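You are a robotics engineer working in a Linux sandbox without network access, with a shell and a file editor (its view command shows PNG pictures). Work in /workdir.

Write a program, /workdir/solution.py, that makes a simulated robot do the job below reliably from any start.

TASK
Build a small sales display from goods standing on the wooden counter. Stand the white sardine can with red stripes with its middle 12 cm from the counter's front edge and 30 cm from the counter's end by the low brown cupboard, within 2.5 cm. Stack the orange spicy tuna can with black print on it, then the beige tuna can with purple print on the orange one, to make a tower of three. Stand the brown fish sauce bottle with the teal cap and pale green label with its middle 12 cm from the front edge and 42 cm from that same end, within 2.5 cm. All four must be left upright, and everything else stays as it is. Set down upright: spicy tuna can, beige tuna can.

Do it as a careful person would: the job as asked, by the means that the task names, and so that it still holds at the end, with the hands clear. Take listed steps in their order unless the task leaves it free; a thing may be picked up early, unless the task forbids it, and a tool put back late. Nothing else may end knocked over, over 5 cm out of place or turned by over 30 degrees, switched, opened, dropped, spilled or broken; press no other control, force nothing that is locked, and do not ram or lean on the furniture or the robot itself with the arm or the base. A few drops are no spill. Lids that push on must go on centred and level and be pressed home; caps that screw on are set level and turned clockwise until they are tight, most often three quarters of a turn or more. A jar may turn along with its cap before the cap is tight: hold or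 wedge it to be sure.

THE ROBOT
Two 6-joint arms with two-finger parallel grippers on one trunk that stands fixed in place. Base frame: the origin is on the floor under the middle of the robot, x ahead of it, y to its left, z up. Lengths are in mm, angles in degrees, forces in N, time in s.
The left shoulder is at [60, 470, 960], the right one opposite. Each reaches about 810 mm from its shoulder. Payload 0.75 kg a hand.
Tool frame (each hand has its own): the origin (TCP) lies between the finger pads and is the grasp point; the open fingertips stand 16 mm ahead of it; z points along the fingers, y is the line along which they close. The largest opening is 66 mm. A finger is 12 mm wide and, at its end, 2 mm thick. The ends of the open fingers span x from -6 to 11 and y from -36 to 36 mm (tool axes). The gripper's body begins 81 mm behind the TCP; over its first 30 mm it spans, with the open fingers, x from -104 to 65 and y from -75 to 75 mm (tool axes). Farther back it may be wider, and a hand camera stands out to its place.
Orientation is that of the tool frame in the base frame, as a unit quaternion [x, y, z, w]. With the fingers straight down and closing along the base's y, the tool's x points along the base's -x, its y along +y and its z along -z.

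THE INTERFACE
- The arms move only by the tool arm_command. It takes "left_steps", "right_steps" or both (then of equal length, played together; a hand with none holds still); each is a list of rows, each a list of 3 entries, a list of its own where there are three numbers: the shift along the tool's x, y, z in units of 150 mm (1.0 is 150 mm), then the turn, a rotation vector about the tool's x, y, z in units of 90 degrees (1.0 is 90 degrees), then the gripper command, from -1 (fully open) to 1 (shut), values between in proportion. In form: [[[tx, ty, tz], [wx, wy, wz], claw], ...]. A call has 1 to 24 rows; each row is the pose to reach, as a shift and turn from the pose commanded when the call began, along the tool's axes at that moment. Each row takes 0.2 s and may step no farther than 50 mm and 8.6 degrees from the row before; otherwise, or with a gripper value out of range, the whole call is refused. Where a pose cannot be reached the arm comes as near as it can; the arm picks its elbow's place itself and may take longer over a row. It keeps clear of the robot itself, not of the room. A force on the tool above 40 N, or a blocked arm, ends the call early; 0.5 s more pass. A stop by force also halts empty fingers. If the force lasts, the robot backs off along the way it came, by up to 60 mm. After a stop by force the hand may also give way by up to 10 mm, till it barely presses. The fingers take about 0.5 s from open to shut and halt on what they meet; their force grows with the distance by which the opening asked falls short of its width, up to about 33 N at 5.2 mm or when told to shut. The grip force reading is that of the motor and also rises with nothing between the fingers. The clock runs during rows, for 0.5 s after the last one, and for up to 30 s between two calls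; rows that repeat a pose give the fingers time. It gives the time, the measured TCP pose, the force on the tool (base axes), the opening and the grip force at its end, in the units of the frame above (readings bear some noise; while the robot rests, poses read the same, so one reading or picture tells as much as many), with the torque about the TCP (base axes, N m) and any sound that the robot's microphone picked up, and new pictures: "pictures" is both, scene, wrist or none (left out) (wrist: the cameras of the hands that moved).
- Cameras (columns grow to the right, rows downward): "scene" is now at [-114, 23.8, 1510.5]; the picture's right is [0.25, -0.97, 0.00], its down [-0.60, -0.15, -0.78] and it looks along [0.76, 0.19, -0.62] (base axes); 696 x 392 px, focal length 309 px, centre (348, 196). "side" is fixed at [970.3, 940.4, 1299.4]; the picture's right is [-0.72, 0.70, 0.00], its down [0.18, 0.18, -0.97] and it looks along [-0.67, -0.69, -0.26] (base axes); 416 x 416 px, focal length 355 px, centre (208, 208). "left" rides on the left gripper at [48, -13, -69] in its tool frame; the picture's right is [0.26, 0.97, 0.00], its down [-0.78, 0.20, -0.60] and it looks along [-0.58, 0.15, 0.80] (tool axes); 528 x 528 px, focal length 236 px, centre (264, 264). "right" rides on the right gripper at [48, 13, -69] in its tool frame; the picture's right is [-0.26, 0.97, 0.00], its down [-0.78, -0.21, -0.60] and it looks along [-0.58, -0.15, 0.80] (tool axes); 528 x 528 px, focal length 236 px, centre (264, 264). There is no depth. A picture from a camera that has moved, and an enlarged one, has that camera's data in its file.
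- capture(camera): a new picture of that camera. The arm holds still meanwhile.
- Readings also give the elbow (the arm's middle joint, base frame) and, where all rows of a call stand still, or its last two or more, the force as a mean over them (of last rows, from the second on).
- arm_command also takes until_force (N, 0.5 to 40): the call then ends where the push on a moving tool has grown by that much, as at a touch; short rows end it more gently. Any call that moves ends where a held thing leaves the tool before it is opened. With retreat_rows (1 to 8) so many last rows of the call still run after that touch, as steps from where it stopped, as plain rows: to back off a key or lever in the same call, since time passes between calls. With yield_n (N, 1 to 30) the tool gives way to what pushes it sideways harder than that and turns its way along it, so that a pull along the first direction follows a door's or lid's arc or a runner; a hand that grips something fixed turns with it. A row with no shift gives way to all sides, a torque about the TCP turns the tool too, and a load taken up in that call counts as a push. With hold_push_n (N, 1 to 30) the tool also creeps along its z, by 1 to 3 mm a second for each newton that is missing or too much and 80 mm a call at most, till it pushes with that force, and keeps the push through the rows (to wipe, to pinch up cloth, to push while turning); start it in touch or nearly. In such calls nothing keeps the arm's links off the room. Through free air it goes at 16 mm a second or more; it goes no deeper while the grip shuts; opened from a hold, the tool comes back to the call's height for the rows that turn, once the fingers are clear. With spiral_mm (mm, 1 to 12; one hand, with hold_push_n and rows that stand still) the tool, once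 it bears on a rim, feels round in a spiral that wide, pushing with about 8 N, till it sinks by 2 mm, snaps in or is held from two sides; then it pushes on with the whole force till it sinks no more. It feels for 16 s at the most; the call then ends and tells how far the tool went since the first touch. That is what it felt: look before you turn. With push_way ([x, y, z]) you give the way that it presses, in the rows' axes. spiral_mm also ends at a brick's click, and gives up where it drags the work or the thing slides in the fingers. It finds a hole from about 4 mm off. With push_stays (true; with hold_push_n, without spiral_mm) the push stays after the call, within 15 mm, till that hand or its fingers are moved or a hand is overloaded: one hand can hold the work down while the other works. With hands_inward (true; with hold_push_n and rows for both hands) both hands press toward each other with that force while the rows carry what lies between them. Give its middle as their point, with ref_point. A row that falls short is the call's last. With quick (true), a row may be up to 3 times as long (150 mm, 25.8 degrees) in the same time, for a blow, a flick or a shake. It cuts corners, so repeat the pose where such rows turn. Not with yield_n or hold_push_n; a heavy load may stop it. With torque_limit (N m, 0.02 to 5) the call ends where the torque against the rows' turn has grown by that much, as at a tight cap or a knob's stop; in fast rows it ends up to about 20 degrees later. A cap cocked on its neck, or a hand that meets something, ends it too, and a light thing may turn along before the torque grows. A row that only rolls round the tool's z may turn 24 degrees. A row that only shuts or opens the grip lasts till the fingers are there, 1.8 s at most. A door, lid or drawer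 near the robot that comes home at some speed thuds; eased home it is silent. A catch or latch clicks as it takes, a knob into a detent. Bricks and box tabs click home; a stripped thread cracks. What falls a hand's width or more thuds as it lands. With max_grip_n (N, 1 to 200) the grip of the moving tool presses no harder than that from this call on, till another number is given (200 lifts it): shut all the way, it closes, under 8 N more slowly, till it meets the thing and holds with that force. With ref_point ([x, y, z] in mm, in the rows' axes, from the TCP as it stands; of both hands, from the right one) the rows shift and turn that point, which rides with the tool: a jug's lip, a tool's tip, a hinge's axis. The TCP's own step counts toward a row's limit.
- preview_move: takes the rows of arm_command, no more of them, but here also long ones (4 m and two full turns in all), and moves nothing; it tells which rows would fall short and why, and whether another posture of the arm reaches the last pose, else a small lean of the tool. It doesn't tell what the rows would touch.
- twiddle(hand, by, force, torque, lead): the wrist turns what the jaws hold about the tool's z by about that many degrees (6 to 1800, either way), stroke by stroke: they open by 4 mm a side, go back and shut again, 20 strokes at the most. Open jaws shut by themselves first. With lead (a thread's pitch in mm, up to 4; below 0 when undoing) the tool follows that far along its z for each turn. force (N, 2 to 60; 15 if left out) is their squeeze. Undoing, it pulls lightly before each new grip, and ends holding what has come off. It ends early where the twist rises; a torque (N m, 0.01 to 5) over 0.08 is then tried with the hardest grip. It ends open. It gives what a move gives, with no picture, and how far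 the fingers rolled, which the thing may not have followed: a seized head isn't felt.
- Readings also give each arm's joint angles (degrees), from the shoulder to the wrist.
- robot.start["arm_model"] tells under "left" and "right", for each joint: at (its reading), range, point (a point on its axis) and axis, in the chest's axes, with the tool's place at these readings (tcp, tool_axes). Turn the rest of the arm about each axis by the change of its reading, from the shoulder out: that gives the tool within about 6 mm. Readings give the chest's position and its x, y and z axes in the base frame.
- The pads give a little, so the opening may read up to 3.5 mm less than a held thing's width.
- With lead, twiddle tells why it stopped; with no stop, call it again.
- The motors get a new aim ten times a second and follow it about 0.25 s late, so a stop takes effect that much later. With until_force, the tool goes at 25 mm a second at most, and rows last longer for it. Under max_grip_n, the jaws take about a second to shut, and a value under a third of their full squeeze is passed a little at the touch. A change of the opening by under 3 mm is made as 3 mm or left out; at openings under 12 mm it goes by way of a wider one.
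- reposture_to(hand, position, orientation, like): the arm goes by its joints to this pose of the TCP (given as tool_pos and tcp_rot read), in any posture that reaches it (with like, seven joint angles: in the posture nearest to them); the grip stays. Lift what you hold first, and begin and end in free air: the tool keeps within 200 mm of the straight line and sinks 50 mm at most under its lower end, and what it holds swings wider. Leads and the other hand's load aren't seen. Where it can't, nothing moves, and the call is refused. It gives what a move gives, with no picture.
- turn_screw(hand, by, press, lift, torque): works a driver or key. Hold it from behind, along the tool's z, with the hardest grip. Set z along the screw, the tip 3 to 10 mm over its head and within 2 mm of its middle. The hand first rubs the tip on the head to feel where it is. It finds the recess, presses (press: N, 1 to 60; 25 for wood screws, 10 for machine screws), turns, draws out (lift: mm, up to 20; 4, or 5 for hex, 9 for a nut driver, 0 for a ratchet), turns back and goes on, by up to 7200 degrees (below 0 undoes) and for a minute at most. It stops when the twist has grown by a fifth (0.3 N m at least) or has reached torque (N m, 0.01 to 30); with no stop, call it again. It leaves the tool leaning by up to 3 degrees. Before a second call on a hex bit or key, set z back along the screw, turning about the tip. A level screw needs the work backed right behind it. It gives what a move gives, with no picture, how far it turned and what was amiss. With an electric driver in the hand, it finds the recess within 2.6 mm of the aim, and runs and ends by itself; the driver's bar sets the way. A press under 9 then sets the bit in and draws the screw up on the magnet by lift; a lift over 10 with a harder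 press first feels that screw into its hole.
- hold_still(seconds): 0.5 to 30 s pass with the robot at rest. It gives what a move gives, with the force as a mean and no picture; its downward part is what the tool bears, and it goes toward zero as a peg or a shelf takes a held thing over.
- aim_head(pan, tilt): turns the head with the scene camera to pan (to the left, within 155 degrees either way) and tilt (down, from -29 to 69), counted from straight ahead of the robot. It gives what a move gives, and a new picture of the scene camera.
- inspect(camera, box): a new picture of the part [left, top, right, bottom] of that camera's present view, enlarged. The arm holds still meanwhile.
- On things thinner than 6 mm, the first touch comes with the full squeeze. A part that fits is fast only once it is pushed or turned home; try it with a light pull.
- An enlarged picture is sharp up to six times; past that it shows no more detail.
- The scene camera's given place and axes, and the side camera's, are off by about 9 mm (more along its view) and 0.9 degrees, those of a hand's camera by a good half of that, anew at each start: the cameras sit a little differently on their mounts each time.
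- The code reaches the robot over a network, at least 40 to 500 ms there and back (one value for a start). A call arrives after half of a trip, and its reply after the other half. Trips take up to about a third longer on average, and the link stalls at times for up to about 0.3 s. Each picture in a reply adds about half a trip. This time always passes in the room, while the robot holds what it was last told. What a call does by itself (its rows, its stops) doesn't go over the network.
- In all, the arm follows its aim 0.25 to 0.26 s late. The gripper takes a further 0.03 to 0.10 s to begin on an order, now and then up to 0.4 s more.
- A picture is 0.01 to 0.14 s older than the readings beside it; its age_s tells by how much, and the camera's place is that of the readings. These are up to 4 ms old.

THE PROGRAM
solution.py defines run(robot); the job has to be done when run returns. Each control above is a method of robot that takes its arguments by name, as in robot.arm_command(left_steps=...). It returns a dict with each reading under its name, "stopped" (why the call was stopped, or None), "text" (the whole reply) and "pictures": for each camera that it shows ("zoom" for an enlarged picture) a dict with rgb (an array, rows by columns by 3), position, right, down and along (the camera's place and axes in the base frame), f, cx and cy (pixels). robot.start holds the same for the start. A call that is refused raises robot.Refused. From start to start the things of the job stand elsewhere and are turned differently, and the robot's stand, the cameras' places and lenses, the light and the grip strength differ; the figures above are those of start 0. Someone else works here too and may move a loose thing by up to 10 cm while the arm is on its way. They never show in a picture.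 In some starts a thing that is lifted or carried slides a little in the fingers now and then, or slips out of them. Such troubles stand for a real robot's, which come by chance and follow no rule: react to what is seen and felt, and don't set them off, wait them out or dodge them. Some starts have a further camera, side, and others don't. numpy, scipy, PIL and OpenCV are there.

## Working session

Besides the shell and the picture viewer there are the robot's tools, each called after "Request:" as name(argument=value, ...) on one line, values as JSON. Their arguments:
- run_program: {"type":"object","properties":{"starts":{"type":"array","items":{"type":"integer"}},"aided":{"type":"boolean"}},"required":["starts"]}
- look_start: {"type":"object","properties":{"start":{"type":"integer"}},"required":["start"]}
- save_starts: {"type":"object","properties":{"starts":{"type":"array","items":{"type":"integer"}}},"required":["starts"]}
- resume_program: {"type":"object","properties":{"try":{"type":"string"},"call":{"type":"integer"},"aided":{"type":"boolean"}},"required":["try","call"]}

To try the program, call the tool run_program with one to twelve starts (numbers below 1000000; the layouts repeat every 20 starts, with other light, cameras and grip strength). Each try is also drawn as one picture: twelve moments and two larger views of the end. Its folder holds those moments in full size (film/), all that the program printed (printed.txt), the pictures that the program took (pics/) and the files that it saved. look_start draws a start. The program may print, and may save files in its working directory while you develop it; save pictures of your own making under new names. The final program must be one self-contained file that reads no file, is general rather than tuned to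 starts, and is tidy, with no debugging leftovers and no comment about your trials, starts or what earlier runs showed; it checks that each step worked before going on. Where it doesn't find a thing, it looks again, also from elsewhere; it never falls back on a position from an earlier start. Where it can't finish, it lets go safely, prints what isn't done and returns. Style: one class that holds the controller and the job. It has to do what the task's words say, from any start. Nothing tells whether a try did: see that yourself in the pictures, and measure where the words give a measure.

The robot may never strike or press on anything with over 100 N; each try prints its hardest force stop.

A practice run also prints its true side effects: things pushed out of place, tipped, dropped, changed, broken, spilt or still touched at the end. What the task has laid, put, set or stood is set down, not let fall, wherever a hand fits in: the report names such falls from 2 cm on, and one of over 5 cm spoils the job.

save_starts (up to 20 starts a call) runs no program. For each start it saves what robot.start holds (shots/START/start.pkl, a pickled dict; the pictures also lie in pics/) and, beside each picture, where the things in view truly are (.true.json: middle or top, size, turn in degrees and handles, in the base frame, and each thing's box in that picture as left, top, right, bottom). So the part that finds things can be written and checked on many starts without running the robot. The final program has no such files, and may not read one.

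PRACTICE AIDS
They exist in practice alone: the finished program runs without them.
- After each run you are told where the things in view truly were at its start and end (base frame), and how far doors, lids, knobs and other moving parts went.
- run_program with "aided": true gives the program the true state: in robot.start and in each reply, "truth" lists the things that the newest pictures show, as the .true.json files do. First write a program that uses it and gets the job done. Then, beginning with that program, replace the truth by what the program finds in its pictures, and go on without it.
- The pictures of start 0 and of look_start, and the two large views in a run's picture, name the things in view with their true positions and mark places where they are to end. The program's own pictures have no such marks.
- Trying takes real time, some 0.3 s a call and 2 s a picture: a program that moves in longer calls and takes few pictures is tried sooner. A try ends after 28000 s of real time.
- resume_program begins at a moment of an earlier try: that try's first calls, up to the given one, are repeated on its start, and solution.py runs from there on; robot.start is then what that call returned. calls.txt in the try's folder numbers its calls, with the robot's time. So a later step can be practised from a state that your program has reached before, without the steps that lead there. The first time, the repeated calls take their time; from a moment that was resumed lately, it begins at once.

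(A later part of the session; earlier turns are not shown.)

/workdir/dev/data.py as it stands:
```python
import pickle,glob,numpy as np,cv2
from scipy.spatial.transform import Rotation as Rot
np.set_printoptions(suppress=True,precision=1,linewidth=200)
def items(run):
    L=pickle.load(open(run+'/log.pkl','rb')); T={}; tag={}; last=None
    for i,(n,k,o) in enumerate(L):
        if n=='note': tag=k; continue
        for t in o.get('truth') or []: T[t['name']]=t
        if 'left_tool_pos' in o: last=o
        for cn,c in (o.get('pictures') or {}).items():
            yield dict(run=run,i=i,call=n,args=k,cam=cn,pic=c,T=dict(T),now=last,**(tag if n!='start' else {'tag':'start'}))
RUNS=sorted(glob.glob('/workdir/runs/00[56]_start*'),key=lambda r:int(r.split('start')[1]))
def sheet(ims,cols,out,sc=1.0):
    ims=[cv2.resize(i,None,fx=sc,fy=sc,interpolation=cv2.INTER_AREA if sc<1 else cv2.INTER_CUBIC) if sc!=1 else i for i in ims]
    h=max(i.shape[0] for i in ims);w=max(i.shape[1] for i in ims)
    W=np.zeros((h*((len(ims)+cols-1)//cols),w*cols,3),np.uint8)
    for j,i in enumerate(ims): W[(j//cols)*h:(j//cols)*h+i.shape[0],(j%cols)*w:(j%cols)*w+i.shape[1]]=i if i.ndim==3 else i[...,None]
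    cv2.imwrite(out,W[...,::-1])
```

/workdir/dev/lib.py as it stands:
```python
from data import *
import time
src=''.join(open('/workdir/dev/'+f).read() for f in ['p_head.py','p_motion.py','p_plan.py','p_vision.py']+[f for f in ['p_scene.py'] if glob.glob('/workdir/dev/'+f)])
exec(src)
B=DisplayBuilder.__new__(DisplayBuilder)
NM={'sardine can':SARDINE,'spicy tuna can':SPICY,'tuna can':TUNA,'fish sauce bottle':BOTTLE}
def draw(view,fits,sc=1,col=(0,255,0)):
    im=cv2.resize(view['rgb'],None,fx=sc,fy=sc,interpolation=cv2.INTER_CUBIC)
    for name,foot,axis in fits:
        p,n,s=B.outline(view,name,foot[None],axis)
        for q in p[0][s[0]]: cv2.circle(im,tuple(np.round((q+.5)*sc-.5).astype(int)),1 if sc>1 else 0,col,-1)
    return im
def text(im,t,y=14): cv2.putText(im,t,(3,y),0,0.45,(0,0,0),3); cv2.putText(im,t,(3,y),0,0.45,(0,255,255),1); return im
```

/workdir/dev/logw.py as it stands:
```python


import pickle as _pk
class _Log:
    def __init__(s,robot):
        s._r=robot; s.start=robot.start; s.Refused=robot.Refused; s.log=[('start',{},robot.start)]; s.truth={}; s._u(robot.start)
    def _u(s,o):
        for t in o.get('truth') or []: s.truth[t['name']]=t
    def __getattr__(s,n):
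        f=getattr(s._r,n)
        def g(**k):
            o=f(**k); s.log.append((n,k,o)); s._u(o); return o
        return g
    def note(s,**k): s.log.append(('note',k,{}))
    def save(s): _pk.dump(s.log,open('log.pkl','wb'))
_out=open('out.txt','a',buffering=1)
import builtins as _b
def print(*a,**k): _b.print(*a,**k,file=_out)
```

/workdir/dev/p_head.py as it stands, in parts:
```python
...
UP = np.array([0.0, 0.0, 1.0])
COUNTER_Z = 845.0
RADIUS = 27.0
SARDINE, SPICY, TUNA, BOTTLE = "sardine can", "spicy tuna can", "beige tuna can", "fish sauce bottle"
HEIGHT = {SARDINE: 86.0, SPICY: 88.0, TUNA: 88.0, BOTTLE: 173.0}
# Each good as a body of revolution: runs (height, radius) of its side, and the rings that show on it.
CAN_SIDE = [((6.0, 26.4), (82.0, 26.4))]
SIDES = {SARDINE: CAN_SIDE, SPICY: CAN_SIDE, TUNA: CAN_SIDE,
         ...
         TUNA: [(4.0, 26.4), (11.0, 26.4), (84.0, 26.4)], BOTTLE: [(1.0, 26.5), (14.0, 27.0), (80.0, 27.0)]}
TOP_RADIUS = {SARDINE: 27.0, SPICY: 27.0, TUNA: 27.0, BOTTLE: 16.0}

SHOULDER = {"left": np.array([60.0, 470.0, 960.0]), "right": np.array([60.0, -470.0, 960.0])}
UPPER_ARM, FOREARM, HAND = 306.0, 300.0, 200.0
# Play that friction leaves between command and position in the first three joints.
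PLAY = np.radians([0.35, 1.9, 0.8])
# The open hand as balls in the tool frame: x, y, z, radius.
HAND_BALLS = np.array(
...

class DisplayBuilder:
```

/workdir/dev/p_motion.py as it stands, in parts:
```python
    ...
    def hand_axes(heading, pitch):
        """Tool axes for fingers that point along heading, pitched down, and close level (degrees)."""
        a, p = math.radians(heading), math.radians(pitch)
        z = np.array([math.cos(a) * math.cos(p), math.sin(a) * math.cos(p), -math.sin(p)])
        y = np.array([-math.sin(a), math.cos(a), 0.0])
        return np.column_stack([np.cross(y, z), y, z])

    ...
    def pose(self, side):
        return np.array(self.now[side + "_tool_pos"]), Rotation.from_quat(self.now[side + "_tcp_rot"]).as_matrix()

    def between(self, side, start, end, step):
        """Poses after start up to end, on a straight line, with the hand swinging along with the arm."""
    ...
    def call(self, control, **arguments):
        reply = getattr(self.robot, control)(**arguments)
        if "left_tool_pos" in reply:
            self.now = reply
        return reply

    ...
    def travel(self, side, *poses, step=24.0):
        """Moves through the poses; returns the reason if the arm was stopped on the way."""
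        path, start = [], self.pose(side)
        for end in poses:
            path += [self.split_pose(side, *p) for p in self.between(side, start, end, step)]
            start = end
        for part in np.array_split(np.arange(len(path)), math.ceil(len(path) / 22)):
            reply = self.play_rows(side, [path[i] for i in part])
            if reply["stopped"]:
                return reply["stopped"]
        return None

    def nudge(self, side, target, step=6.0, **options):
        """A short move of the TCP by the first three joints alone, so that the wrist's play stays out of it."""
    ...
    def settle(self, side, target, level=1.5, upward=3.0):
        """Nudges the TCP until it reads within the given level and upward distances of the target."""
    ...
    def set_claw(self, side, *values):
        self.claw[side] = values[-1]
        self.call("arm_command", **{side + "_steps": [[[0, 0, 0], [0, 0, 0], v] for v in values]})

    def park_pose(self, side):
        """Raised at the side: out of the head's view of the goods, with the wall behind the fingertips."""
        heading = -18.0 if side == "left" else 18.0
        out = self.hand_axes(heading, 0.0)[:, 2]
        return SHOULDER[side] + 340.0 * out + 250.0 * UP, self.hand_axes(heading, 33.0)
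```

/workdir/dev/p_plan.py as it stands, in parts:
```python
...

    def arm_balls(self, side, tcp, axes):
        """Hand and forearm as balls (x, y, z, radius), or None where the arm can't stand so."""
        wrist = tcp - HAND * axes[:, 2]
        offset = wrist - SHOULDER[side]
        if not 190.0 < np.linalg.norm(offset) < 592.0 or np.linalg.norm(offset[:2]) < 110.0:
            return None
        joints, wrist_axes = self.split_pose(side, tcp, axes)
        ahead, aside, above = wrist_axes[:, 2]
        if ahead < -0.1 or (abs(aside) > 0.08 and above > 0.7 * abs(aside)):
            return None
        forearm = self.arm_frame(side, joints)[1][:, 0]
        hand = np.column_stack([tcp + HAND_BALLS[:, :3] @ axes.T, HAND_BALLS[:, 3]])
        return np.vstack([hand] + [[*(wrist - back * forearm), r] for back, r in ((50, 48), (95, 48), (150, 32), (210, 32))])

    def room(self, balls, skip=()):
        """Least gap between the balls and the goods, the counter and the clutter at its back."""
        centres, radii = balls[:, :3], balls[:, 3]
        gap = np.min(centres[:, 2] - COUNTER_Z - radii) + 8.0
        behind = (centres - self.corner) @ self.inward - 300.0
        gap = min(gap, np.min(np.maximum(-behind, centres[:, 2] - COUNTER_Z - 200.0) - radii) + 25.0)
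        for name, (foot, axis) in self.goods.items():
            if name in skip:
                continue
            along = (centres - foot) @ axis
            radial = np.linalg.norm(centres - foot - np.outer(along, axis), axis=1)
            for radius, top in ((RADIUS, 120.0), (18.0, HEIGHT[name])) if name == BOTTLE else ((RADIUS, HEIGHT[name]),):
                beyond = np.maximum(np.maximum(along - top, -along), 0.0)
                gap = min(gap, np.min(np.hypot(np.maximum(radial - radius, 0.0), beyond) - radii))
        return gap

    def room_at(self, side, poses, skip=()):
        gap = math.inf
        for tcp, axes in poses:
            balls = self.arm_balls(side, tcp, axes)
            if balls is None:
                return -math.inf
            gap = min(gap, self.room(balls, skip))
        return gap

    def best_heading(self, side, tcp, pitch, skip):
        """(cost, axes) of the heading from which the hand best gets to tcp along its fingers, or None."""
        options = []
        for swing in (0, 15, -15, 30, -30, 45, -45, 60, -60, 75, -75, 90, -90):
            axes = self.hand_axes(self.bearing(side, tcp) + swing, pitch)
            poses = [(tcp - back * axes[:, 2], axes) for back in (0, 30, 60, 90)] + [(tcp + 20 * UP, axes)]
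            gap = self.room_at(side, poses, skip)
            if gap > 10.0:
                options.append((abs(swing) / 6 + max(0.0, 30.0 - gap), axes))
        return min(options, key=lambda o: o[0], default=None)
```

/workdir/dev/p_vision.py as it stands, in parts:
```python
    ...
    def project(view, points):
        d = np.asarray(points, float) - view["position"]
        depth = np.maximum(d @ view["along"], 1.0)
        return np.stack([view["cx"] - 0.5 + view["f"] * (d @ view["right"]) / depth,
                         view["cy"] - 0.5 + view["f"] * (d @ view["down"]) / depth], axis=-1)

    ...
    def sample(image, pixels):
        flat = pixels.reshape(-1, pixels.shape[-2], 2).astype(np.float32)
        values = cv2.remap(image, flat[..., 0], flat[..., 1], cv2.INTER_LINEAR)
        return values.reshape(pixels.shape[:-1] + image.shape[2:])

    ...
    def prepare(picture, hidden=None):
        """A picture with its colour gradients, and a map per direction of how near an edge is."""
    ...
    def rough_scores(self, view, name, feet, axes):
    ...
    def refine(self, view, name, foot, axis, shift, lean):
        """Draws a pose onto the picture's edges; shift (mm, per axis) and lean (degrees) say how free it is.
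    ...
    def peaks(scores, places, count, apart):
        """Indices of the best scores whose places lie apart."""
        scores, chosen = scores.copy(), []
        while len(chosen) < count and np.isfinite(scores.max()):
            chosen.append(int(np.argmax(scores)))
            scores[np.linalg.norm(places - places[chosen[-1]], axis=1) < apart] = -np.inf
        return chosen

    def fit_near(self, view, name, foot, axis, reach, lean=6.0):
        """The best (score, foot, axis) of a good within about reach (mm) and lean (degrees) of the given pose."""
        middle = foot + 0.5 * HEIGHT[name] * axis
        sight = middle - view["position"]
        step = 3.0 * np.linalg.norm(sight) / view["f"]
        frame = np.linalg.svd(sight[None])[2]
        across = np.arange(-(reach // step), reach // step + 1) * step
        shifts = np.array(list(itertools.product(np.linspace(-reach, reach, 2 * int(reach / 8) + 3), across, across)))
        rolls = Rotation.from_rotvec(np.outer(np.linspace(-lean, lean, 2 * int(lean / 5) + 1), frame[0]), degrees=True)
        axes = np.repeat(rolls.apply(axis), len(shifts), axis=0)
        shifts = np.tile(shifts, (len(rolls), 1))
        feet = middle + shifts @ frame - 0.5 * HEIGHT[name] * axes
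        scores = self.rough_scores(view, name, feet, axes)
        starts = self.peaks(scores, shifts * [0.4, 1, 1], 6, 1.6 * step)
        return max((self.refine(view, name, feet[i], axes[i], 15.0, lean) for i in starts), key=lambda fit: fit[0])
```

View /workdir/pics/a.png

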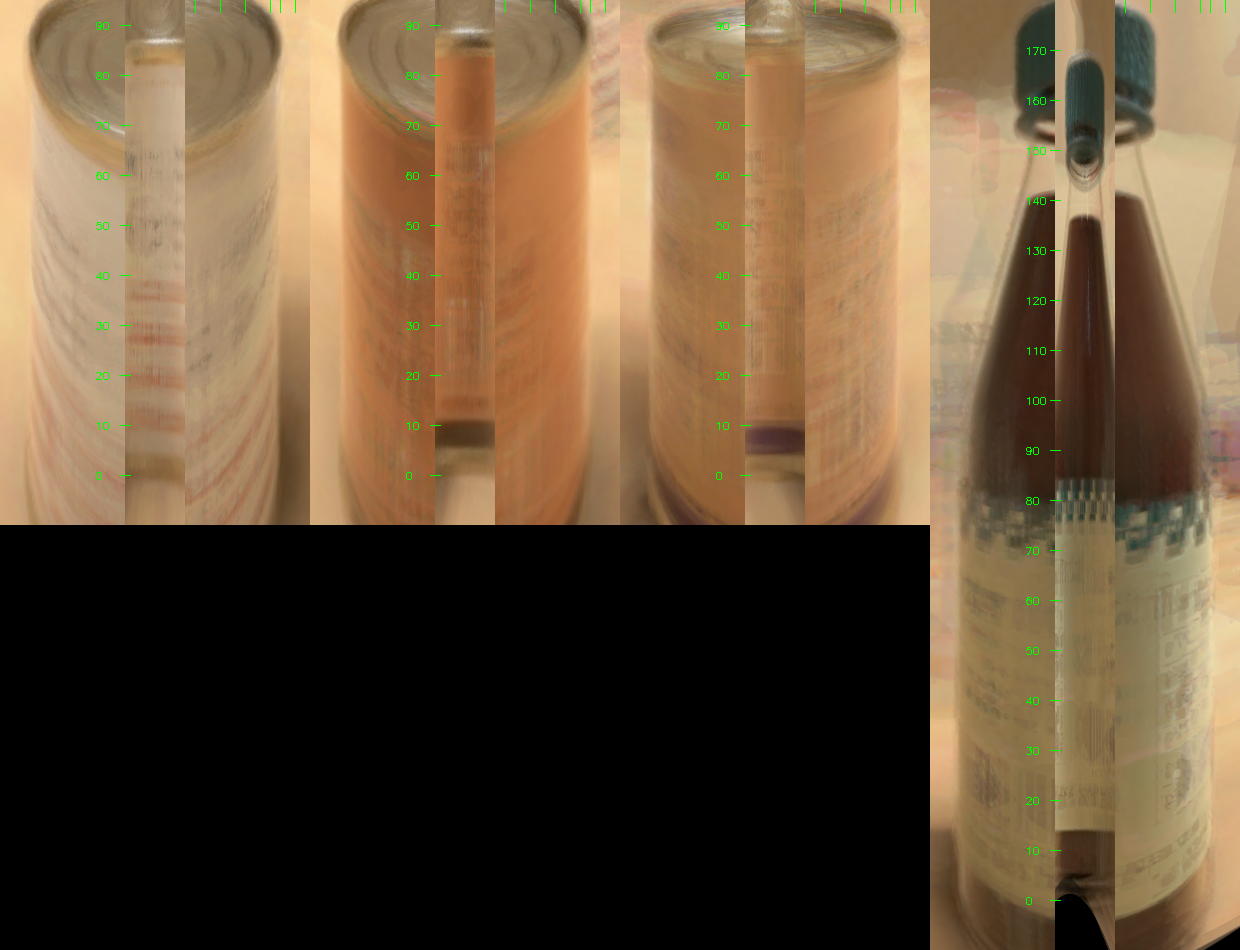

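```bash
cd /workdir/dev; python3 - <<'E'
import re
s=open('p_head.py').read()
a=s.index('CAN_SIDE ='); b=s.index('TOP_RADIUS')
s=s[:a]+'''CAN_SIDE = [((6.0, 26.5), (80.0, 26.5))]
SIDES = {SARDINE: CAN_SIDE, SPICY: CAN_SIDE, TUNA: CAN_SIDE,
         BOTTLE: [((16.0, 27.2), (80.0, 27.2)), ((102.0, 23.7), (138.0, 13.7)), ((160.0, 15.8), (170.0, 15.8))]}
TUNA_RINGS = [(0.0, 26.8), (5.0, 26.5), (10.5, 26.5), (83.7, 26.5)]
RINGS = {SARDINE: [(0.0, 26.8), (5.0, 26.5), (81.8, 26.5)], SPICY: TUNA_RINGS, TUNA: TUNA_RINGS,
         BOTTLE: [(0.8, 26.5), (14.1, 27.2), (84.3, 27.2)]}
'''+s[b:]
open('p_head.py','w').write(s)
E
cat > p_scene.py <<'E'
    # ------------------------------------------------------------------ the head's view

    @staticmethod
    def tint(rgb):
        """Redness, blueness and brightness of colours, as logarithms."""
        red, green, blue = np.moveaxis(np.log(np.asarray(rgb, float) + 8.0), -1, 0)
        return np.stack([red - green, blue - green, green], axis=-1)

    def find_corner(self, picture, near=None):
        """The counter's front corner by the cupboard and the way inward from its front edge, or None."""
        xs, ys = np.arange(120.0, 760.0, 2.0), np.arange(-420.0, 640.0, 2.0)
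        plane = np.stack(np.broadcast_arrays(xs[:, None], ys[None], COUNTER_Z), axis=-1)
        colours = self.tint(self.sample(cv2.GaussianBlur(picture["rgb"], (0, 0), 0.7), self.project(picture, plane)))
        warm = (colours[..., 0] > 0.05) & (colours[..., 1] < -0.12)
        if warm.sum() < 5000:
            return None
        level = np.percentile(colours[..., 2][warm], 75)
        top = cv2.morphologyEx((warm & (colours[..., 2] > level - 0.5)).astype(np.uint8), cv2.MORPH_OPEN, np.ones((7, 7)))
        _, labels, stats, _ = cv2.connectedComponentsWithStats(top)
        if len(stats) < 2:
            return None
        top = labels == 1 + np.argmax(stats[1:, cv2.CC_STAT_AREA])
        wood = np.median(colours[top], axis=0)
        columns = np.flatnonzero(top.sum(0) > 30)
        front = np.column_stack([xs[top.argmax(0)[columns]], ys[columns]])
        rows = np.flatnonzero((xs > np.median(front[:, 0]) + 10) & (xs < np.median(front[:, 0]) + 290) & top.any(1))
        end = np.column_stack([xs[rows], ys[::-1][top[:, ::-1].argmax(1)[rows]]])
        lines = [self.sharpen_edge(picture, points, np.array(outward))
                 for points, outward in ((front, (-1.0, 0.0)), (end, (0.0, 1.0)))]
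        if any(line is None for line in lines) or abs(lines[0][0] @ lines[1][0]) > 0.1:
            return None
        corner = np.linalg.solve([lines[0][0], lines[1][0]], [lines[0][1], lines[1][1]])
        return np.r_[corner, COUNTER_Z], np.r_[-lines[0][0], 0.0], np.r_[-lines[1][0], 0.0], wood

    def sharpen_edge(self, picture, points, outward):
        """The line (outward normal, offset) near the points on the counter where its bright top ends, or None."""
        if len(points) < 40:
            return None
        steps = np.arange(-14.0, 14.1, 0.5)
        across = np.column_stack([points[:, :1] + steps * outward[0], points[:, 1:] + steps * outward[1]])
        across = np.dstack([*np.split(across, 2, axis=1), np.full((len(points), len(steps)), COUNTER_Z)])
        brightness = self.sample(picture["rgb"].astype(np.float32).sum(2), self.project(picture, across))
        fall = -np.gradient(cv2.GaussianBlur(brightness, (0, 0), 2.0, sigmaY=0.5), axis=1)
        edge = points + steps[fall.argmax(1)][:, None] * outward
        along, out = edge @ [outward[1], -outward[0]], edge @ outward
        half = len(edge) // 2
        slope = np.median((out[half:2 * half] - out[:half]) / (along[half:2 * half] - along[:half]))
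        close = np.abs(out - slope * along - np.median(out - slope * along)) < 3.0
        if close.mean() < 0.5:
            return None
        slope, offset = np.polyfit(along[close], out[close], 1)
        normal = outward - slope * np.array([outward[1], -outward[0]])
        return normal / np.linalg.norm(normal), offset / np.linalg.norm(normal)

    def surface_tint(self, view, foot, axis, low, high, radius=26.0):
        """Tints over the side of a good between two heights, relative to the counter's wood."""
        front = view["position"] - foot
        front -= (front @ axis) * axis
        front /= np.linalg.norm(front)
        angles = np.linspace(-1.05, 1.05, 24)[:, None]
        ring = radius * (np.cos(angles) * front + np.sin(angles) * np.cross(axis, front))
        points = foot + np.linspace(low, high, 16)[:, None, None] * axis + ring
        return self.tint(self.sample(view["rgb"], self.project(view, points))).reshape(-1, 3) - self.wood

    # ------------------------------------------------------------------ the hands' cameras

    def find_fingertips(self, side, picture):
        """The mask of the open fingers in a hand's picture and the pixels of their tips, or None."""
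        tcp, axes = self.pose(side)
        expected = self.project(picture, tcp + FINGERTIPS @ axes.T)
        red = cv2.GaussianBlur(picture["rgb"][..., 0].astype(np.float32), (0, 0), 0.6)
        gap = (expected[1] - expected[0]) / np.linalg.norm(expected[1] - expected[0])
        ahead = np.array([gap[1], -gap[0]])
        middle = np.rint(expected.mean(0)).astype(int)
        wall = np.median(red[middle[1] - 15:middle[1] + 15, middle[0] - 40:middle[0] + 40])
        dark = cv2.morphologyEx((red < 0.55 * wall).astype(np.uint8), cv2.MORPH_OPEN, np.ones((3, 3)))
        _, labels, stats, _ = cv2.connectedComponentsWithStats(dark)
        mask, tips = np.zeros(dark.shape, bool), []
        for way, tip in zip((1, -1), expected):
            u, v = np.rint(tip - way * 55 * gap - 30 * ahead).astype(int)
            patch = labels[v - 25:v + 25, u - 25:u + 25]
            if not patch.any():
                return None
            finger = labels == np.bincount(patch[patch > 0]).argmax()
            pixels = np.argwhere(finger)[:, ::-1]
            pixels = pixels[np.linalg.norm(pixels - tip, axis=1) < 70]
            forward = pixels @ (ahead + way * 0.45 * gap)
            tips.append(pixels[forward > forward.max() - 1.0].mean(0))
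            mask |= finger
        return (mask, np.array(tips)) if np.linalg.norm(tips - expected, axis=1).max() < 55 else None

E
sed -i 's/^# The open hand as balls/# The corners of the open fingertips that the hand cameras see, in the tool frame.\nFINGERTIPS = np.array([[8.0, -33.5, 16.0], [8.0, 33.5, 16.0]])\n&/' p_head.py
cat > e7.py <<'E'
from lib import *
ims=[];ov=[];tr={}
for r in RUNS:
    for it in items(r):
        if it['tag']=='tips':
            B.now=it['now']; s=it['side']; v=it['pic']; m,tips=B.find_fingertips(s,v); p,R=B.pose(s)
            sol=least_squares(lambda t:(B.project(dict(v,position=v['position']+R@t),p+FINGERTIPS@R.T)-tips).ravel(),np.zeros(3))
            print(r[-2:],s,sol.x,np.abs(sol.fun).max().round(1),end=' | ' if s=='left' else '\n'); tr[r,s]=sol.x
            im=v['rgb'].copy(); im[cv2.morphologyEx(m.astype(np.uint8),cv2.MORPH_GRADIENT,np.ones((2,2)))>0]=(0,255,0)
            for q in tips: cv2.circle(im,tuple(np.rint(q).astype(int)),5,(255,0,0))
            ims.append(im[130:330,110:420])
pickle.dump(tr,open('tr.pkl','wb'))
for s in('left','right'): a=np.array([v for k,v in tr.items() if k[1]==s]); print(s,a.mean(0),a.std(0))
for r in RUNS:
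    for it in items(r):
        if it['tag'] in('head','over'):
            top=it['T']['counter front']['top']; c=B.find_corner(it['pic'])
            print(r[-2:],it['tag'],c if c is None else (c[0][:2]-[top[0]-130,top[1]+670],np.degrees([c[1][1],c[2][0]]),(c[3]*100).round()),end='\n' if it['tag']=='over' else ' | ')
            if it['tag']=='over': ov.append(it['pic']['rgb'])
sheet(ims,6,'/workdir/pics/a.png',.7); sheet(ov[::2],2,'/workdir/pics/b.png',.9)
E
python3 e7.py | sed 's/array//g'
```

```text
t1 left [-5.8  3.   4.8] 0.1 | t1 right [-2.2  0.1  5.1] 0.0
t2 left [ 5.  -2.8 -2. ] 0.4 | t2 right [ 1.1  4.2 -0.3] 0.1
t3 left [-2.7  0.9 -0.2] 0.7 | t3 right [-9.3  2.2 10. ] 0.3
t5 left [ 3.9  2.5 -3.6] 0.1 | t5 right [-5.7 -9.8  8.3] 0.2
t6 left [-2.   2.6  3.8] 0.6 | t6 right [0.6 1.9 3.1] 1.2
t7 left [ 6.5 -4.1 -6.1] 0.2 | t7 right [-5.5  0.2  0.6] 0.0
t9 left [-3.7  0.  -2.4] 0.3 | t9 right [ 1.7  1.4 -2.7] 0.2
11 left [-1.7 -1.4 -8. ] 0.3 | 11 right [10.5  4.4 -8.1] 0.7
12 left [-4.7 -1.4  3.6] 0.7 | 12 right [ 1.8 -1.1 -9.7] 0.3
13 left [-8.3  0.1 10.9] 0.1 | 13 right [2.5 1.4 5.4] 0.4
14 left [-2.9  1.8  0.1] 0.7 | 14 right [ 5.4 -2.7 -1.7] 0.4
17 left [-2.5  4.8  0.5] 0.3 | 17 right [-0.1  2.4 -2.1] 0.1
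left [-1.6  0.5  0.1] [4.3 2.5 5. ]
right [0.1 0.4 0.7] [5.1 3.6 5.8]
t1 head (([ 4.3, -3.1]), ([0.5, 0.5]), ([ 23., -37., 526.])) | t1 over (([ 4.3, -3.3]), ([0.5, 0.5]), ([ 24., -38., 526.]))
t2 head (([2.5, 2.5]), ([0.8, 0.8]), ([ 16., -33., 524.])) | t2 over (([2.5, 2.4]), ([0.8, 0.8]), ([ 19., -35., 519.]))
t3 head (([ 6.5, 25.8]), ([-0.2,  0.3]), ([ 22., -38., 527.])) | t3 over (([ 5.7, 25.6]), ([-0.1,  0.4]), ([ 24., -40., 525.]))
t5 head (([-12.7,  -2. ]), ([-0. , -0.5]), ([ 27., -36., 526.])) | t5 over (([-12.6,  -2.2]), ([-0.1, -0.6]), ([ 28., -37., 526.]))
t6 head (([ -0.6, -21.7]), ([ 0.1, -0.7]), ([ 21., -38., 512.])) | t6 over (([  0.2, -21.8]), ([ 0.1, -0.7]), ([ 23., -39., 506.]))
t7 head (([ 9., 28.]), ([-0.6,  0.9]), ([ 21., -37., 530.])) | t7 over (([ 9. , 27.9]), ([-0.5,  0.9]), ([ 24., -39., 525.]))
t9 head (([ 4.7, -8.5]), ([-0.5, -0.4]), ([ 23., -36., 530.])) | t9 over (([ 5. , -8.3]), ([-0.5, -0.4]), ([ 25., -37., 529.]))
11 head (([-11.9, -15.3]), ([0.6, 0.2]), ([ 30., -38., 522.])) | 11 over (([-11.9, -15.7]), ([0.6, 0.2]), ([ 33., -39., 518.]))
12 head (([  9.2, -11.1]), ([-1. , -0.5]), ([ 17., -32., 538.])) | 12 over (([  9. , -11.4]), ([-1. , -0.5]), ([ 23., -34., 526.]))
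13 head (([-13.9, -11.2]), ([1.4, 0.4]), ([ 23., -37., 519.])) | 13 over (([-14.1, -11.3]), ([1.4, 0.4]), ([ 24., -38., 516.]))
14 head (([-10. ,  -3.4]), ([0.3, 0.4]), ([ 27., -40., 509.])) | 14 over (([-9.8, -3.5]), ([0.3, 0.4]), ([ 28., -41., 504.]))
17 head (([-9. , -2.1]), ([0.8, 0.3]), ([ 16., -28., 539.])) | 17 over (([-8.8, -2.3]), ([0.8, 0.3]), ([ 25., -32., 526.]))
```

View /workdir/pics/a.png

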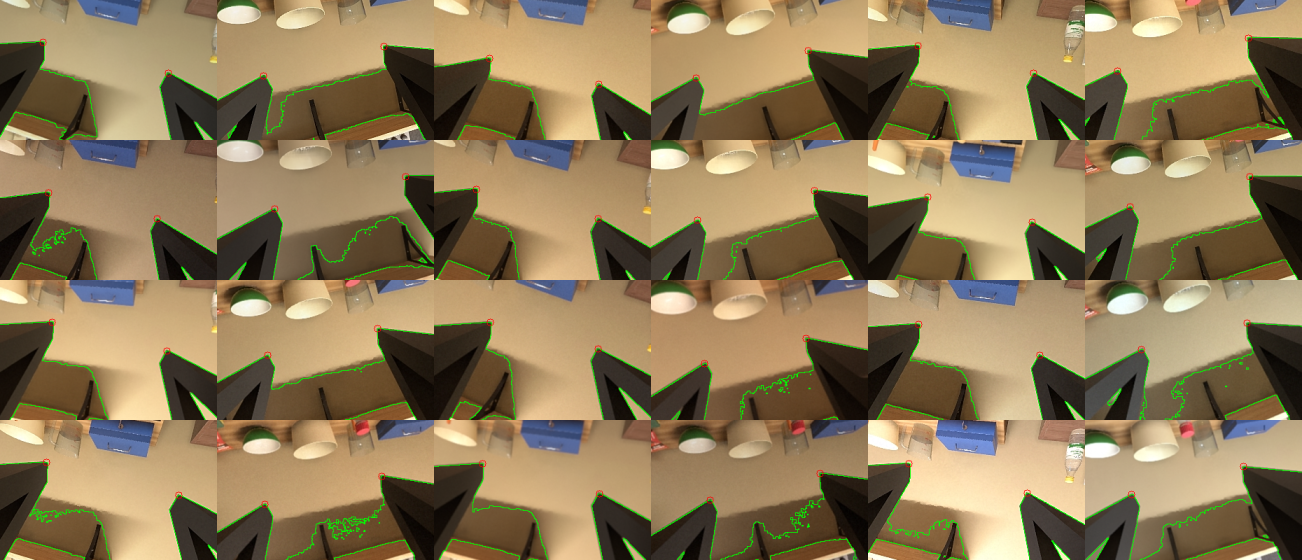

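```bash
cd /workdir/dev; cat > e8.py <<'E'
from lib import *
for r in RUNS:
    for it in items(r):
        if it['tag']!='over': continue
        t=time.time()
        B.corner,B.inward,B.along,B.wood=B.find_corner(it['pic']); v=B.prepare(it['pic'])
        g=np.array(list(itertools.product(np.arange(15,380,4.),np.arange(15,820,4.))))
        feet=B.corner+g[:,:1]*B.inward+g[:,1:]*B.along
        top=it['T']['counter front']['top']; off=B.corner-[top[0]-130,top[1]+670,845]
        line=''
        for model in(TUNA,BOTTLE):
            sc=B.rough_scores(v,model,feet,UP)
            for i in B.peaks(sc,feet,6 if model==TUNA else 2,25):
                s,f,a=B.refine(v,model,feet[i],UP,[8,8,6],1.0)
                nm=[n for n in NM if np.linalg.norm(f[:2]-off[:2]-it['T'][n]['centre'][:2])<25]
                if nm and (model==BOTTLE)==(NM[nm[0]]==BOTTLE):
                    tt=np.median(B.surface_tint(v,f,a,16,74),0)
                    line+=f"{nm[0][:3]} {sc[i]:.2f} {s:.2f} {np.round(f-off-[*it['T'][nm[0]]['centre'][:2],845]).astype(int)} {np.round(tt*100).astype(int)} "
                else: line+=f"({sc[i]:.2f} {s:.2f})"
        print(r[-2:],' '.join(line.split()))
print(time.time()-t)
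E
python3 e8.py
```

```text
t1 spi 0.64 0.57 [-1 4 0] [ 26 -17 -63] sar 0.61 0.60 [-6 4 -1] [-6 15 -9] tun 0.57 0.57 [ 3 5 -2] [ 9 -7 -15] (0.52 0.43)(0.52 0.34)spi 0.32 0.29 [21 12 0] [ 16 -13 -54] fis 0.63 0.68 [ 1 5 -1] [-17 5 -31] (0.41 0.28)
t2 spi 0.70 0.70 [0 1 1] [ 29 -20 -51] tun 0.60 0.61 [ 8 -4 1] [ 8 -6 -17] sar 0.59 0.62 [0 1 1] [-3 13 -8] (0.52 0.39)(0.44 0.30)sar 0.36 0.35 [22 8 0] [-5 14 -6] fis 0.62 0.56 [ 5 -5 1] [-12 7 -12] (0.43 0.39)
t3 spi 0.63 0.60 [-3 -1 0] [ 31 -22 -70] sar 0.62 0.62 [-2 -2 0] [-5 15 -8] tun 0.59 0.57 [ 1 -8 -1] [ 11 -9 -25] (0.47 0.41)(0.38 0.29)(0.32 0.27)fis 0.59 0.56 [-3 -7 0] [-15 6 -7] (0.39 0.37)
t5 spi 0.62 0.55 [-5 4 0] [ 24 -12 -45] sar 0.57 0.51 [-13 2 -2] [ -5 16 -15] (0.54 0.47)(0.52 0.36)tun 0.51 0.47 [-9 9 1] [ 0 -3 -2] sar 0.37 0.35 [12 11 0] [-9 18 -8] fis 0.62 0.65 [-6 10 -2] [-18 10 -10] (0.42 0.32)
t6 spi 0.60 0.58 [-4 5 0] [ 29 -20 -53] tun 0.58 0.59 [-3 5 0] [ 7 -5 -14] (0.52 0.35)(0.50 0.37)sar 0.42 0.43 [-10 1 0] [-8 18 -3] (0.35 0.27)fis 0.58 0.45 [-4 4 0] [-16 11 -1] (0.41 0.32)
t7 spi 0.66 0.70 [-5 -5 2] [ 27 -17 -57] sar 0.52 0.52 [ 1 -4 1] [-6 15 -6] tun 0.49 0.51 [ -1 -18 -1] [ 10 -1 -30] (0.48 0.36)(0.45 0.33)(0.33 0.29)fis 0.55 0.59 [ -8 -15 0] [-11 7 -21] (0.42 0.42)
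t9 spi 0.61 0.53 [-6 4 0] [ 32 -22 -61] tun 0.53 0.50 [-12 10 1] [ 5 -4 -18] sar 0.52 0.47 [-13 3 -1] [ -1 11 -11] (0.49 0.40)(0.42 0.34)(0.39 0.37)fis 0.58 0.58 [-14 12 -1] [-14 6 -12] (0.42 0.34)
11 spi 0.63 0.59 [-2 4 -1] [ 28 -17 -65] tun 0.57 0.62 [ 3 2 -1] [ 9 -5 -10] sar 0.56 0.59 [-6 2 0] [-8 17 -5] (0.52 0.38)(0.51 0.37)sar 0.32 0.32 [19 13 0] [-8 15 -4] fis 0.57 0.55 [ 3 -1 0] [-18 9 3] (0.42 0.33)
12 spi 0.64 0.56 [-7 3 0] [ 30 -19 -67] sar 0.58 0.58 [-10 0 -2] [-8 17 -4] tun 0.53 0.46 [-15 6 0] [ 4 -2 -10] (0.50 0.45)(0.50 0.37)(0.31 0.28)fis 0.57 0.58 [-18 10 -2] [-16 7 -32] (0.42 0.33)
13 tun 0.61 0.60 [ 8 10 -1] [ 8 -6 -18] spi 0.58 0.53 [-1 5 0] [ 29 -18 -54] (0.47 0.34)(0.46 0.40)sar 0.38 0.41 [-5 7 -2] [ -8 14 -13] (0.36 0.38)fis 0.55 0.55 [ 8 11 0] [-18 9 -3] (0.44 0.33)
14 spi 0.62 0.56 [-2 4 0] [ 28 -16 -70] (0.47 0.30)(0.46 0.39)sar 0.44 0.43 [-7 3 -2] [ -8 17 -10] (0.34 0.37)(0.33 0.28)fis 0.53 0.55 [-4 9 0] [-17 7 -28] (0.41 0.30)
17 spi 0.65 0.51 [-2 3 0] [ 30 -19 -63] tun 0.56 0.52 [1 9 1] [ 10 -4 -15] (0.50 0.35)sar 0.50 0.46 [-5 5 -1] [ -6 15 -10] (0.49 0.41)(0.36 0.40)fis 0.59 0.62 [ 0 10 0] [-14 6 -13] (0.42 0.33)
1.3199903964996338
```

```bash
cd /workdir/dev; cat > e9.py <<'E'
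from lib import *
ims=[]
for r in RUNS:
    if int(r.split('start')[1]) in (6,14,12):
        for it in items(r):
            if it['tag'] in('over','halfR'): ims.append(text(it['pic']['rgb'].copy(),r[-7:]+str(it['pic']['f'])))
sheet(ims,2,'/workdir/pics/a.png')
E
python3 e9.py
```

```text
(no output)
```

View /workdir/pics/a.png

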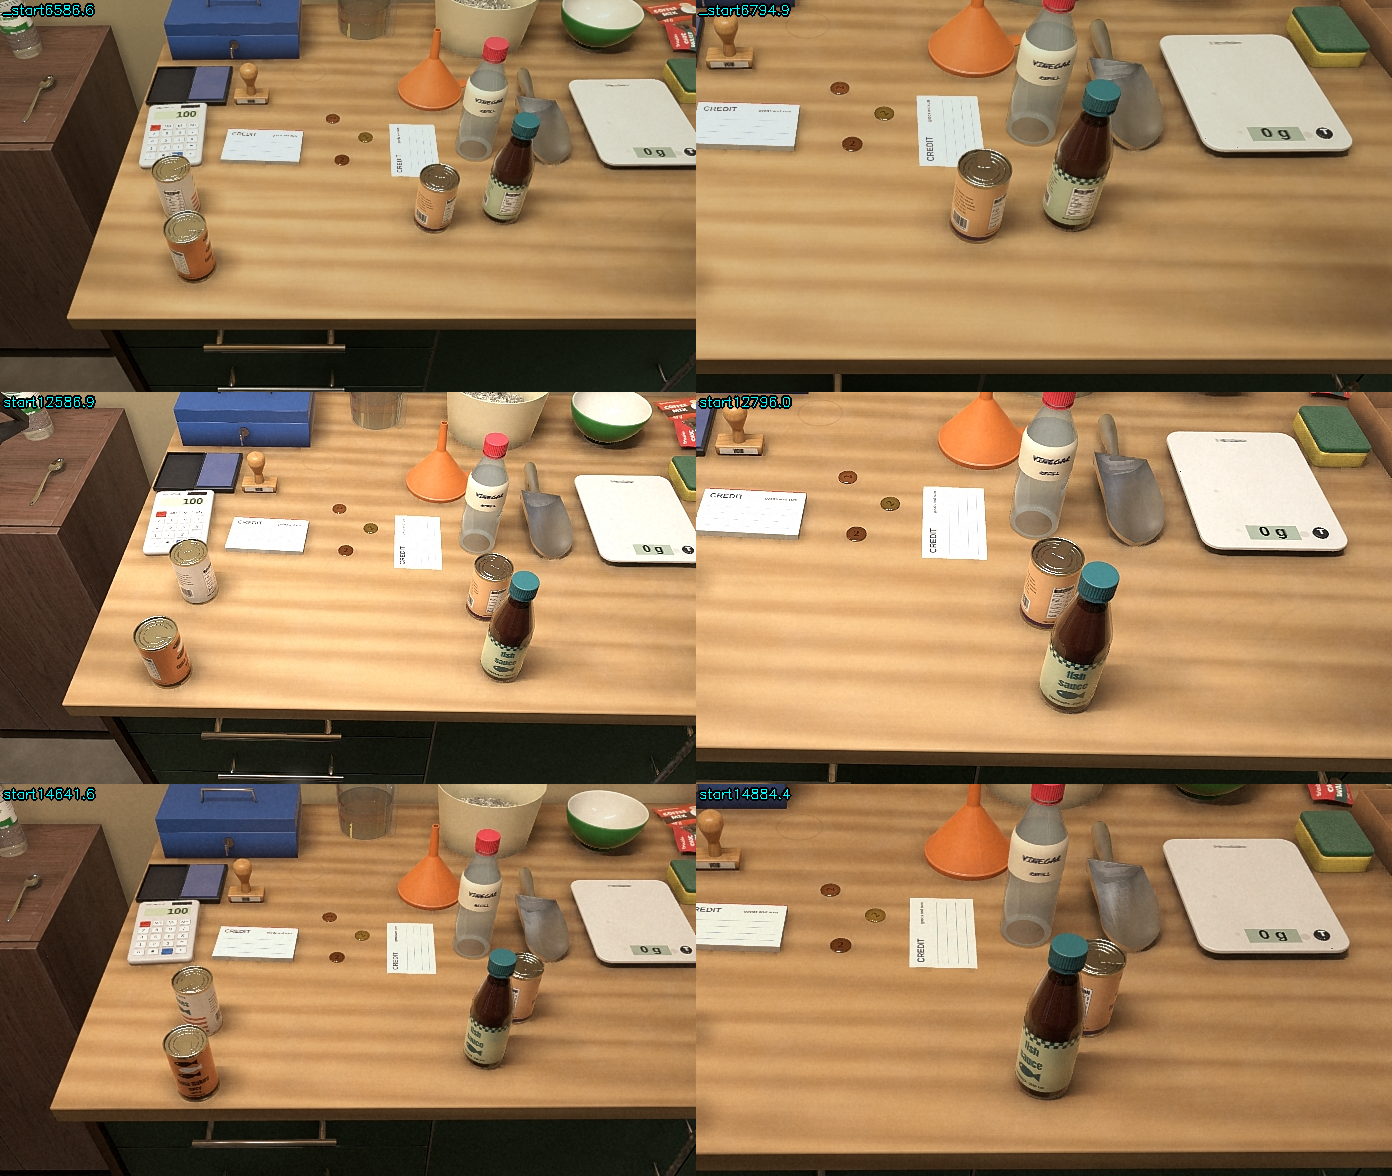

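```bash
cd /workdir/dev; python3 - <<'E'
s=open('p_head.py').read()
s=s.replace('''
SHOULDER =''','''# Redness and blueness of the plain part of each label (the bottle's cap), relative to the counter's wood.
TINT = {SARDINE: (-0.06, 0.16), SPICY: (0.30, -0.20), TUNA: (0.08, -0.05), BOTTLE: (-0.75, 0.40)}
# Where the goods belong: mm from the front edge and from the cupboard's end, or the can below.
SPOT = {SARDINE: (120.0, 300.0), BOTTLE: (120.0, 420.0)}
BELOW = {SPICY: SARDINE, TUNA: SPICY}
GRIP_HEIGHT = {SARDINE: 54.0, SPICY: 56.0, TUNA: 56.0, BOTTLE: 70.0}

SHOULDER =''',1)
s=s.replace('''class DisplayBuilder:
''','''class DisplayBuilder:
    """Finds the goods with the head, steers each grasp by the hand's camera and each stacking by the other hand's."""

    def __init__(self, robot):
        self.robot = robot
        self.now = robot.start
        self.claw = {side: -1.0 for side in SHOULDER}
        self.lead = {side: np.zeros(3) for side in SHOULDER}
        self.parked = {side: False for side in SHOULDER}
        self.mount = {side: np.zeros(3) for side in SHOULDER}    # hand camera's true minus given place, tool axes
        self.sightings = {side: [] for side in SHOULDER}         # (place by the head, the arm's offset from it)
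        self.head = None
        self.head_lift = 0.0
        self.corner = self.inward = self.lengthwise = None
        self.goods = {}                                          # name: (middle of the foot, axis), by the head

''')
open('p_head.py','w').write(s)

s=open('p_motion.py').read()
s=s.replace('''    @staticmethod
    def bearing''','''    def upright_axes(self, heading, held_axis):
        """Tool axes with that heading that stand a held thing upright, given its axis in the tool frame."""
        pitch = math.degrees(math.asin(np.clip(-held_axis[2], -1, 1)))
        roll = math.atan2(held_axis[1], -held_axis[0])
        return self.hand_axes(heading, pitch) @ Rotation.from_euler("z", roll).as_matrix()

    @staticmethod
    def heading_of(axes):
        return math.degrees(math.atan2(axes[1, 2], axes[0, 2]))

    @staticmethod
    def turn_between(start, end):
        return Rotation.align_vectors([end], [start])[0].as_matrix()

    @staticmethod
    def bearing''')
s=s.replace('''        path, start = [], self.pose(side)
''','''        self.parked[side] = False
        path, start = [], self.pose(side)
''')
s=s.replace("self.hand_axes(heading, 33.0)","self.hand_axes(heading, 35.0)")
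open('p_motion.py','w').write(s)

s=open('p_vision.py').read()
a=s.index('    def fit_near')
s=s[:a]+'''    def fit_near(self, view, name, foot, axis, reach, lean=6.0):
        """The best (score, foot, axis) of a good within about reach (mm) and lean (degrees) of the given pose."""
        middle = foot + 0.5 * HEIGHT[name] * axis
        sight = middle - view["position"]
        step = max(3.5 * np.linalg.norm(sight) / view["f"], reach / 14)
        frame = np.linalg.svd(sight[None])[2]
        across = np.arange(-(reach // step), reach // step + 1) * step
        depths = np.linspace(-reach, reach, 2 * int(reach / (0.045 * np.linalg.norm(sight))) + 3)
        shifts = np.array(list(itertools.product(depths, across, across)))
        shifts = shifts[np.linalg.norm(shifts, axis=1) < 1.25 * reach]
        rolls = np.linspace(-lean, lean, 2 * int(lean / 5) + 1) if lean >= 5 else [0.0]
        rolls = Rotation.from_rotvec(np.outer(rolls, frame[0]), degrees=True)
        axes = np.repeat(rolls.apply(axis), len(shifts), axis=0)
        shifts = np.tile(shifts, (len(rolls), 1))
        feet = middle + shifts @ frame - 0.5 * HEIGHT[name] * axes
        scores = self.rough_scores(view, name, feet, axes)
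        starts = self.peaks(scores, shifts * [0.4, 1, 1], 6, 1.6 * step)
        return max((self.refine(view, name, feet[i], axes[i], 15.0, lean) for i in starts), key=lambda fit: fit[0])

    def blot(self, picture, hulls):
        """The mask of the picture that convex bodies, each given by its corner points, cover."""
        mask = np.zeros(picture["rgb"].shape[:2], np.uint8)
        for points in hulls:
            if np.min((points - picture["position"]) @ picture["along"]) > 5.0:
                pixels = np.clip(self.project(picture, points), -8000, 8000)
                cv2.fillConvexPoly(mask, cv2.convexHull(np.rint(pixels).astype(np.int32)), 1)
        return mask > 0

    @staticmethod
    def hull(name, foot, axis, margin=1.5):
        angles = np.linspace(0, 2 * np.pi, 24, endpoint=False)
        ring = np.column_stack([np.cos(angles), np.sin(angles)]) @ np.linalg.svd(axis[None])[2][1:]
        levels = ((0.0, RADIUS), (min(HEIGHT[name], 100.0), RADIUS), (HEIGHT[name], TOP_RADIUS[name]))
        return np.vstack([foot + height * axis + (radius + margin) * ring for height, radius in levels])

    @staticmethod
    def tint(rgb):
        """Redness, blueness and brightness of colours, as logarithms."""
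        red, green, blue = np.moveaxis(np.log(np.asarray(rgb, float) + 8.0), -1, 0)
        return np.stack([red - green, blue - green, green], axis=-1)

    def tint_at(self, view, points):
        """The median redness and blueness at those of the points that show, or None."""
        pixels = self.project(view, points.reshape(1, -1, 3))
        shown = self.sample(view["usable"], pixels)[0] > 0.99
        return np.median(self.tint(self.sample(view["rgb"], pixels)[0][shown]), axis=0)[:2] if shown.sum() > 8 else None

    def has_colour(self, view, name, foot, axis):
        """Whether the plain part of a good at this pose has that good's colour rather than another's."""
        front = view["position"] - foot
        front -= (front @ axis) * axis
        front /= np.linalg.norm(front)
        angles = np.linspace(-1.1, 1.1, 24)[:, None]
        ring = TOP_RADIUS[name] * (np.cos(angles) * front + np.sin(angles) * np.cross(axis, front))
        heights = HEIGHT[name] - (np.linspace(3, 12, 5) if name == BOTTLE else np.linspace(8, 17, 5))
        label = self.tint_at(view, foot + heights[:, None, None] * axis + ring)
        angles = np.linspace(0, 2 * np.pi, 40)
        ring = np.column_stack([np.cos(angles), np.sin(angles), 0 * angles])
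        wood = self.tint_at(view, np.r_[foot[:2], COUNTER_Z] + np.array([45.0, 60.0, 75.0])[:, None, None] * ring)
        if label is None or wood is None:
            return False
        self.debug_tint = label - wood
        return name == min(TINT, key=lambda other: np.linalg.norm(label - wood - TINT[other]))

'''
open('p_vision.py','w').write(s)

s=open('p_scene.py').read()
a=s.index('    @staticmethod\n    def tint'); b=s.index('    def find_corner'); s=s[:a]+s[b:]
s=s.replace('def find_corner(self, picture, near=None)','def find_corner(self, picture)').replace('''"""The counter's front corner by the cupboard and the way inward from its front edge, or None."""''','''"""The counter's front corner by the cupboard and the ways in from its front edge and its end, or None."""''')
s=s.replace("        wood = np.median(colours[top], axis=0)\n","").replace(", wood\n","\n")
a=s.index('    def surface_tint'); b=s.index("    # ------------------------------------------------------------------ the hands' cameras")
s=s[:a]+'''    def counter_point(self, inward, lengthwise):
        return self.corner + np.multiply.outer(inward, self.inward) + np.multiply.outer(lengthwise, self.lengthwise)

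    def lifted(self, picture):
        return dict(picture, position=picture["position"] + self.head_lift * UP)

    def enlarge(self, camera, whole, points, least):
        """A new picture of the part of a camera's whole view round the points, at least that many pixels wide."""
        pixels = self.project(whole, points)
        size = np.array(whole["rgb"].shape[1::-1], float)
        half = np.maximum((pixels.max(0) - pixels.min(0)) / 2 + 4, least / 2 * size / size[0])
        half = np.minimum(half, size / 2)
        middle = np.clip((pixels.max(0) + pixels.min(0)) / 2, half, size - half)
        return self.call("inspect", camera=camera, box=np.r_[middle - half, middle + half].tolist())["pictures"]["zoom"]

    def head_zoom(self, points):
        return self.lifted(self.enlarge("scene", self.lifted(self.head), points, self.head["rgb"].shape[1] / 5))

    def overview(self):
        floor = self.counter_point(np.array([-30.0, -30.0, 340.0, 340.0]), np.array([-40.0, 820.0, -40.0, 820.0]))
        return self.head_zoom(np.vstack([floor, floor[2:] + 170.0 * UP]))

    def find_counter(self):
        """Turns the head to the counter, measures its corner, and sets the head's height by the goods' known sizes."""
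        for pan, tilt in ((0.0, 47.0), (15.0, 52.0), (-10.0, 42.0)):
            self.head = self.call("aim_head", pan=pan, tilt=tilt)["pictures"]["scene"]
            edges = self.find_corner(self.head)
            if edges:
                break
        else:
            raise RuntimeError("the counter's corner is not to be seen")
        self.corner, self.inward, self.lengthwise = edges
        picture = self.overview()
        self.corner, self.inward, self.lengthwise = self.find_corner(picture) or edges
        sinks = []
        for name in (BOTTLE, SPICY, SARDINE, TUNA):
            fit = self.search_by_head(picture, name)
            if fit:
                self.goods[name] = self.rest_on(*fit, COUNTER_Z)
                sinks.append(COUNTER_Z - fit[0][2])
        self.say("sinks", np.array(sinks))
        if len(sinks) > 1:
            eye = self.head["position"]
            self.head_lift = float(np.clip(np.median(sinks), -30.0, 30.0))
            scale = 1 + self.head_lift / (eye[2] - COUNTER_Z)
            spread = lambda point: np.r_[eye[:2] + (point - eye)[:2] * scale, point[2]]
            self.corner = spread(self.corner)
            self.goods = {name: (spread(foot), axis) for name, (foot, axis) in self.goods.items()}

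    def rest_on(self, foot, axis, height):
        """A pose seen by the head, slid along the line of sight to rest upright at that height."""
        middle = foot + 44.0 * axis
        sight = middle - self.lifted(self.head)["position"]
        return middle + sight * (height + 44.0 - middle[2]) / sight[2] - 44.0 * UP, UP

    def in_front(self, picture, name, foot):
        """Hulls of the other known goods that are nearer to the camera than that place."""
        distance = lambda point: np.linalg.norm(point - picture["position"])
        return [self.hull(other, *pose) for other, pose in self.goods.items()
                if other != name and distance(pose[0]) < distance(foot)]

    def confirm_by_head(self, name, foot, axis, reach):
        """The (foot, axis) of a good near this pose, from an enlarged picture; None if it isn't there."""
        picture = self.head_zoom(self.hull(name, foot, axis, margin=reach))
        view = self.prepare(picture, self.blot(picture, self.in_front(picture, name, foot)))
        score, foot, axis = self.fit_near(view, name, foot, axis, reach, lean=2.0)
        coloured = self.has_colour(view, name, foot, axis)
        self.say("head", name, round(score, 2), foot, coloured, getattr(self, "debug_tint", 0) * 100, fit=(name, foot, axis))
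        return (foot, axis) if score > 0.42 and coloured else None

    def candidates(self, picture, name, feet, axes, hulls):
        """The likeliest poses of a good among the given ones that also have its colour, best first."""
        view = self.prepare(picture, self.blot(picture, hulls))
        axes = np.broadcast_to(axes, feet.shape)
        starts = self.peaks(self.rough_scores(view, name, feet, axes), feet + 44.0 * axes, 12, 15.0)
        fits = [self.refine(view, name, feet[i], axes[i], 8.0, 2.0) for i in starts]
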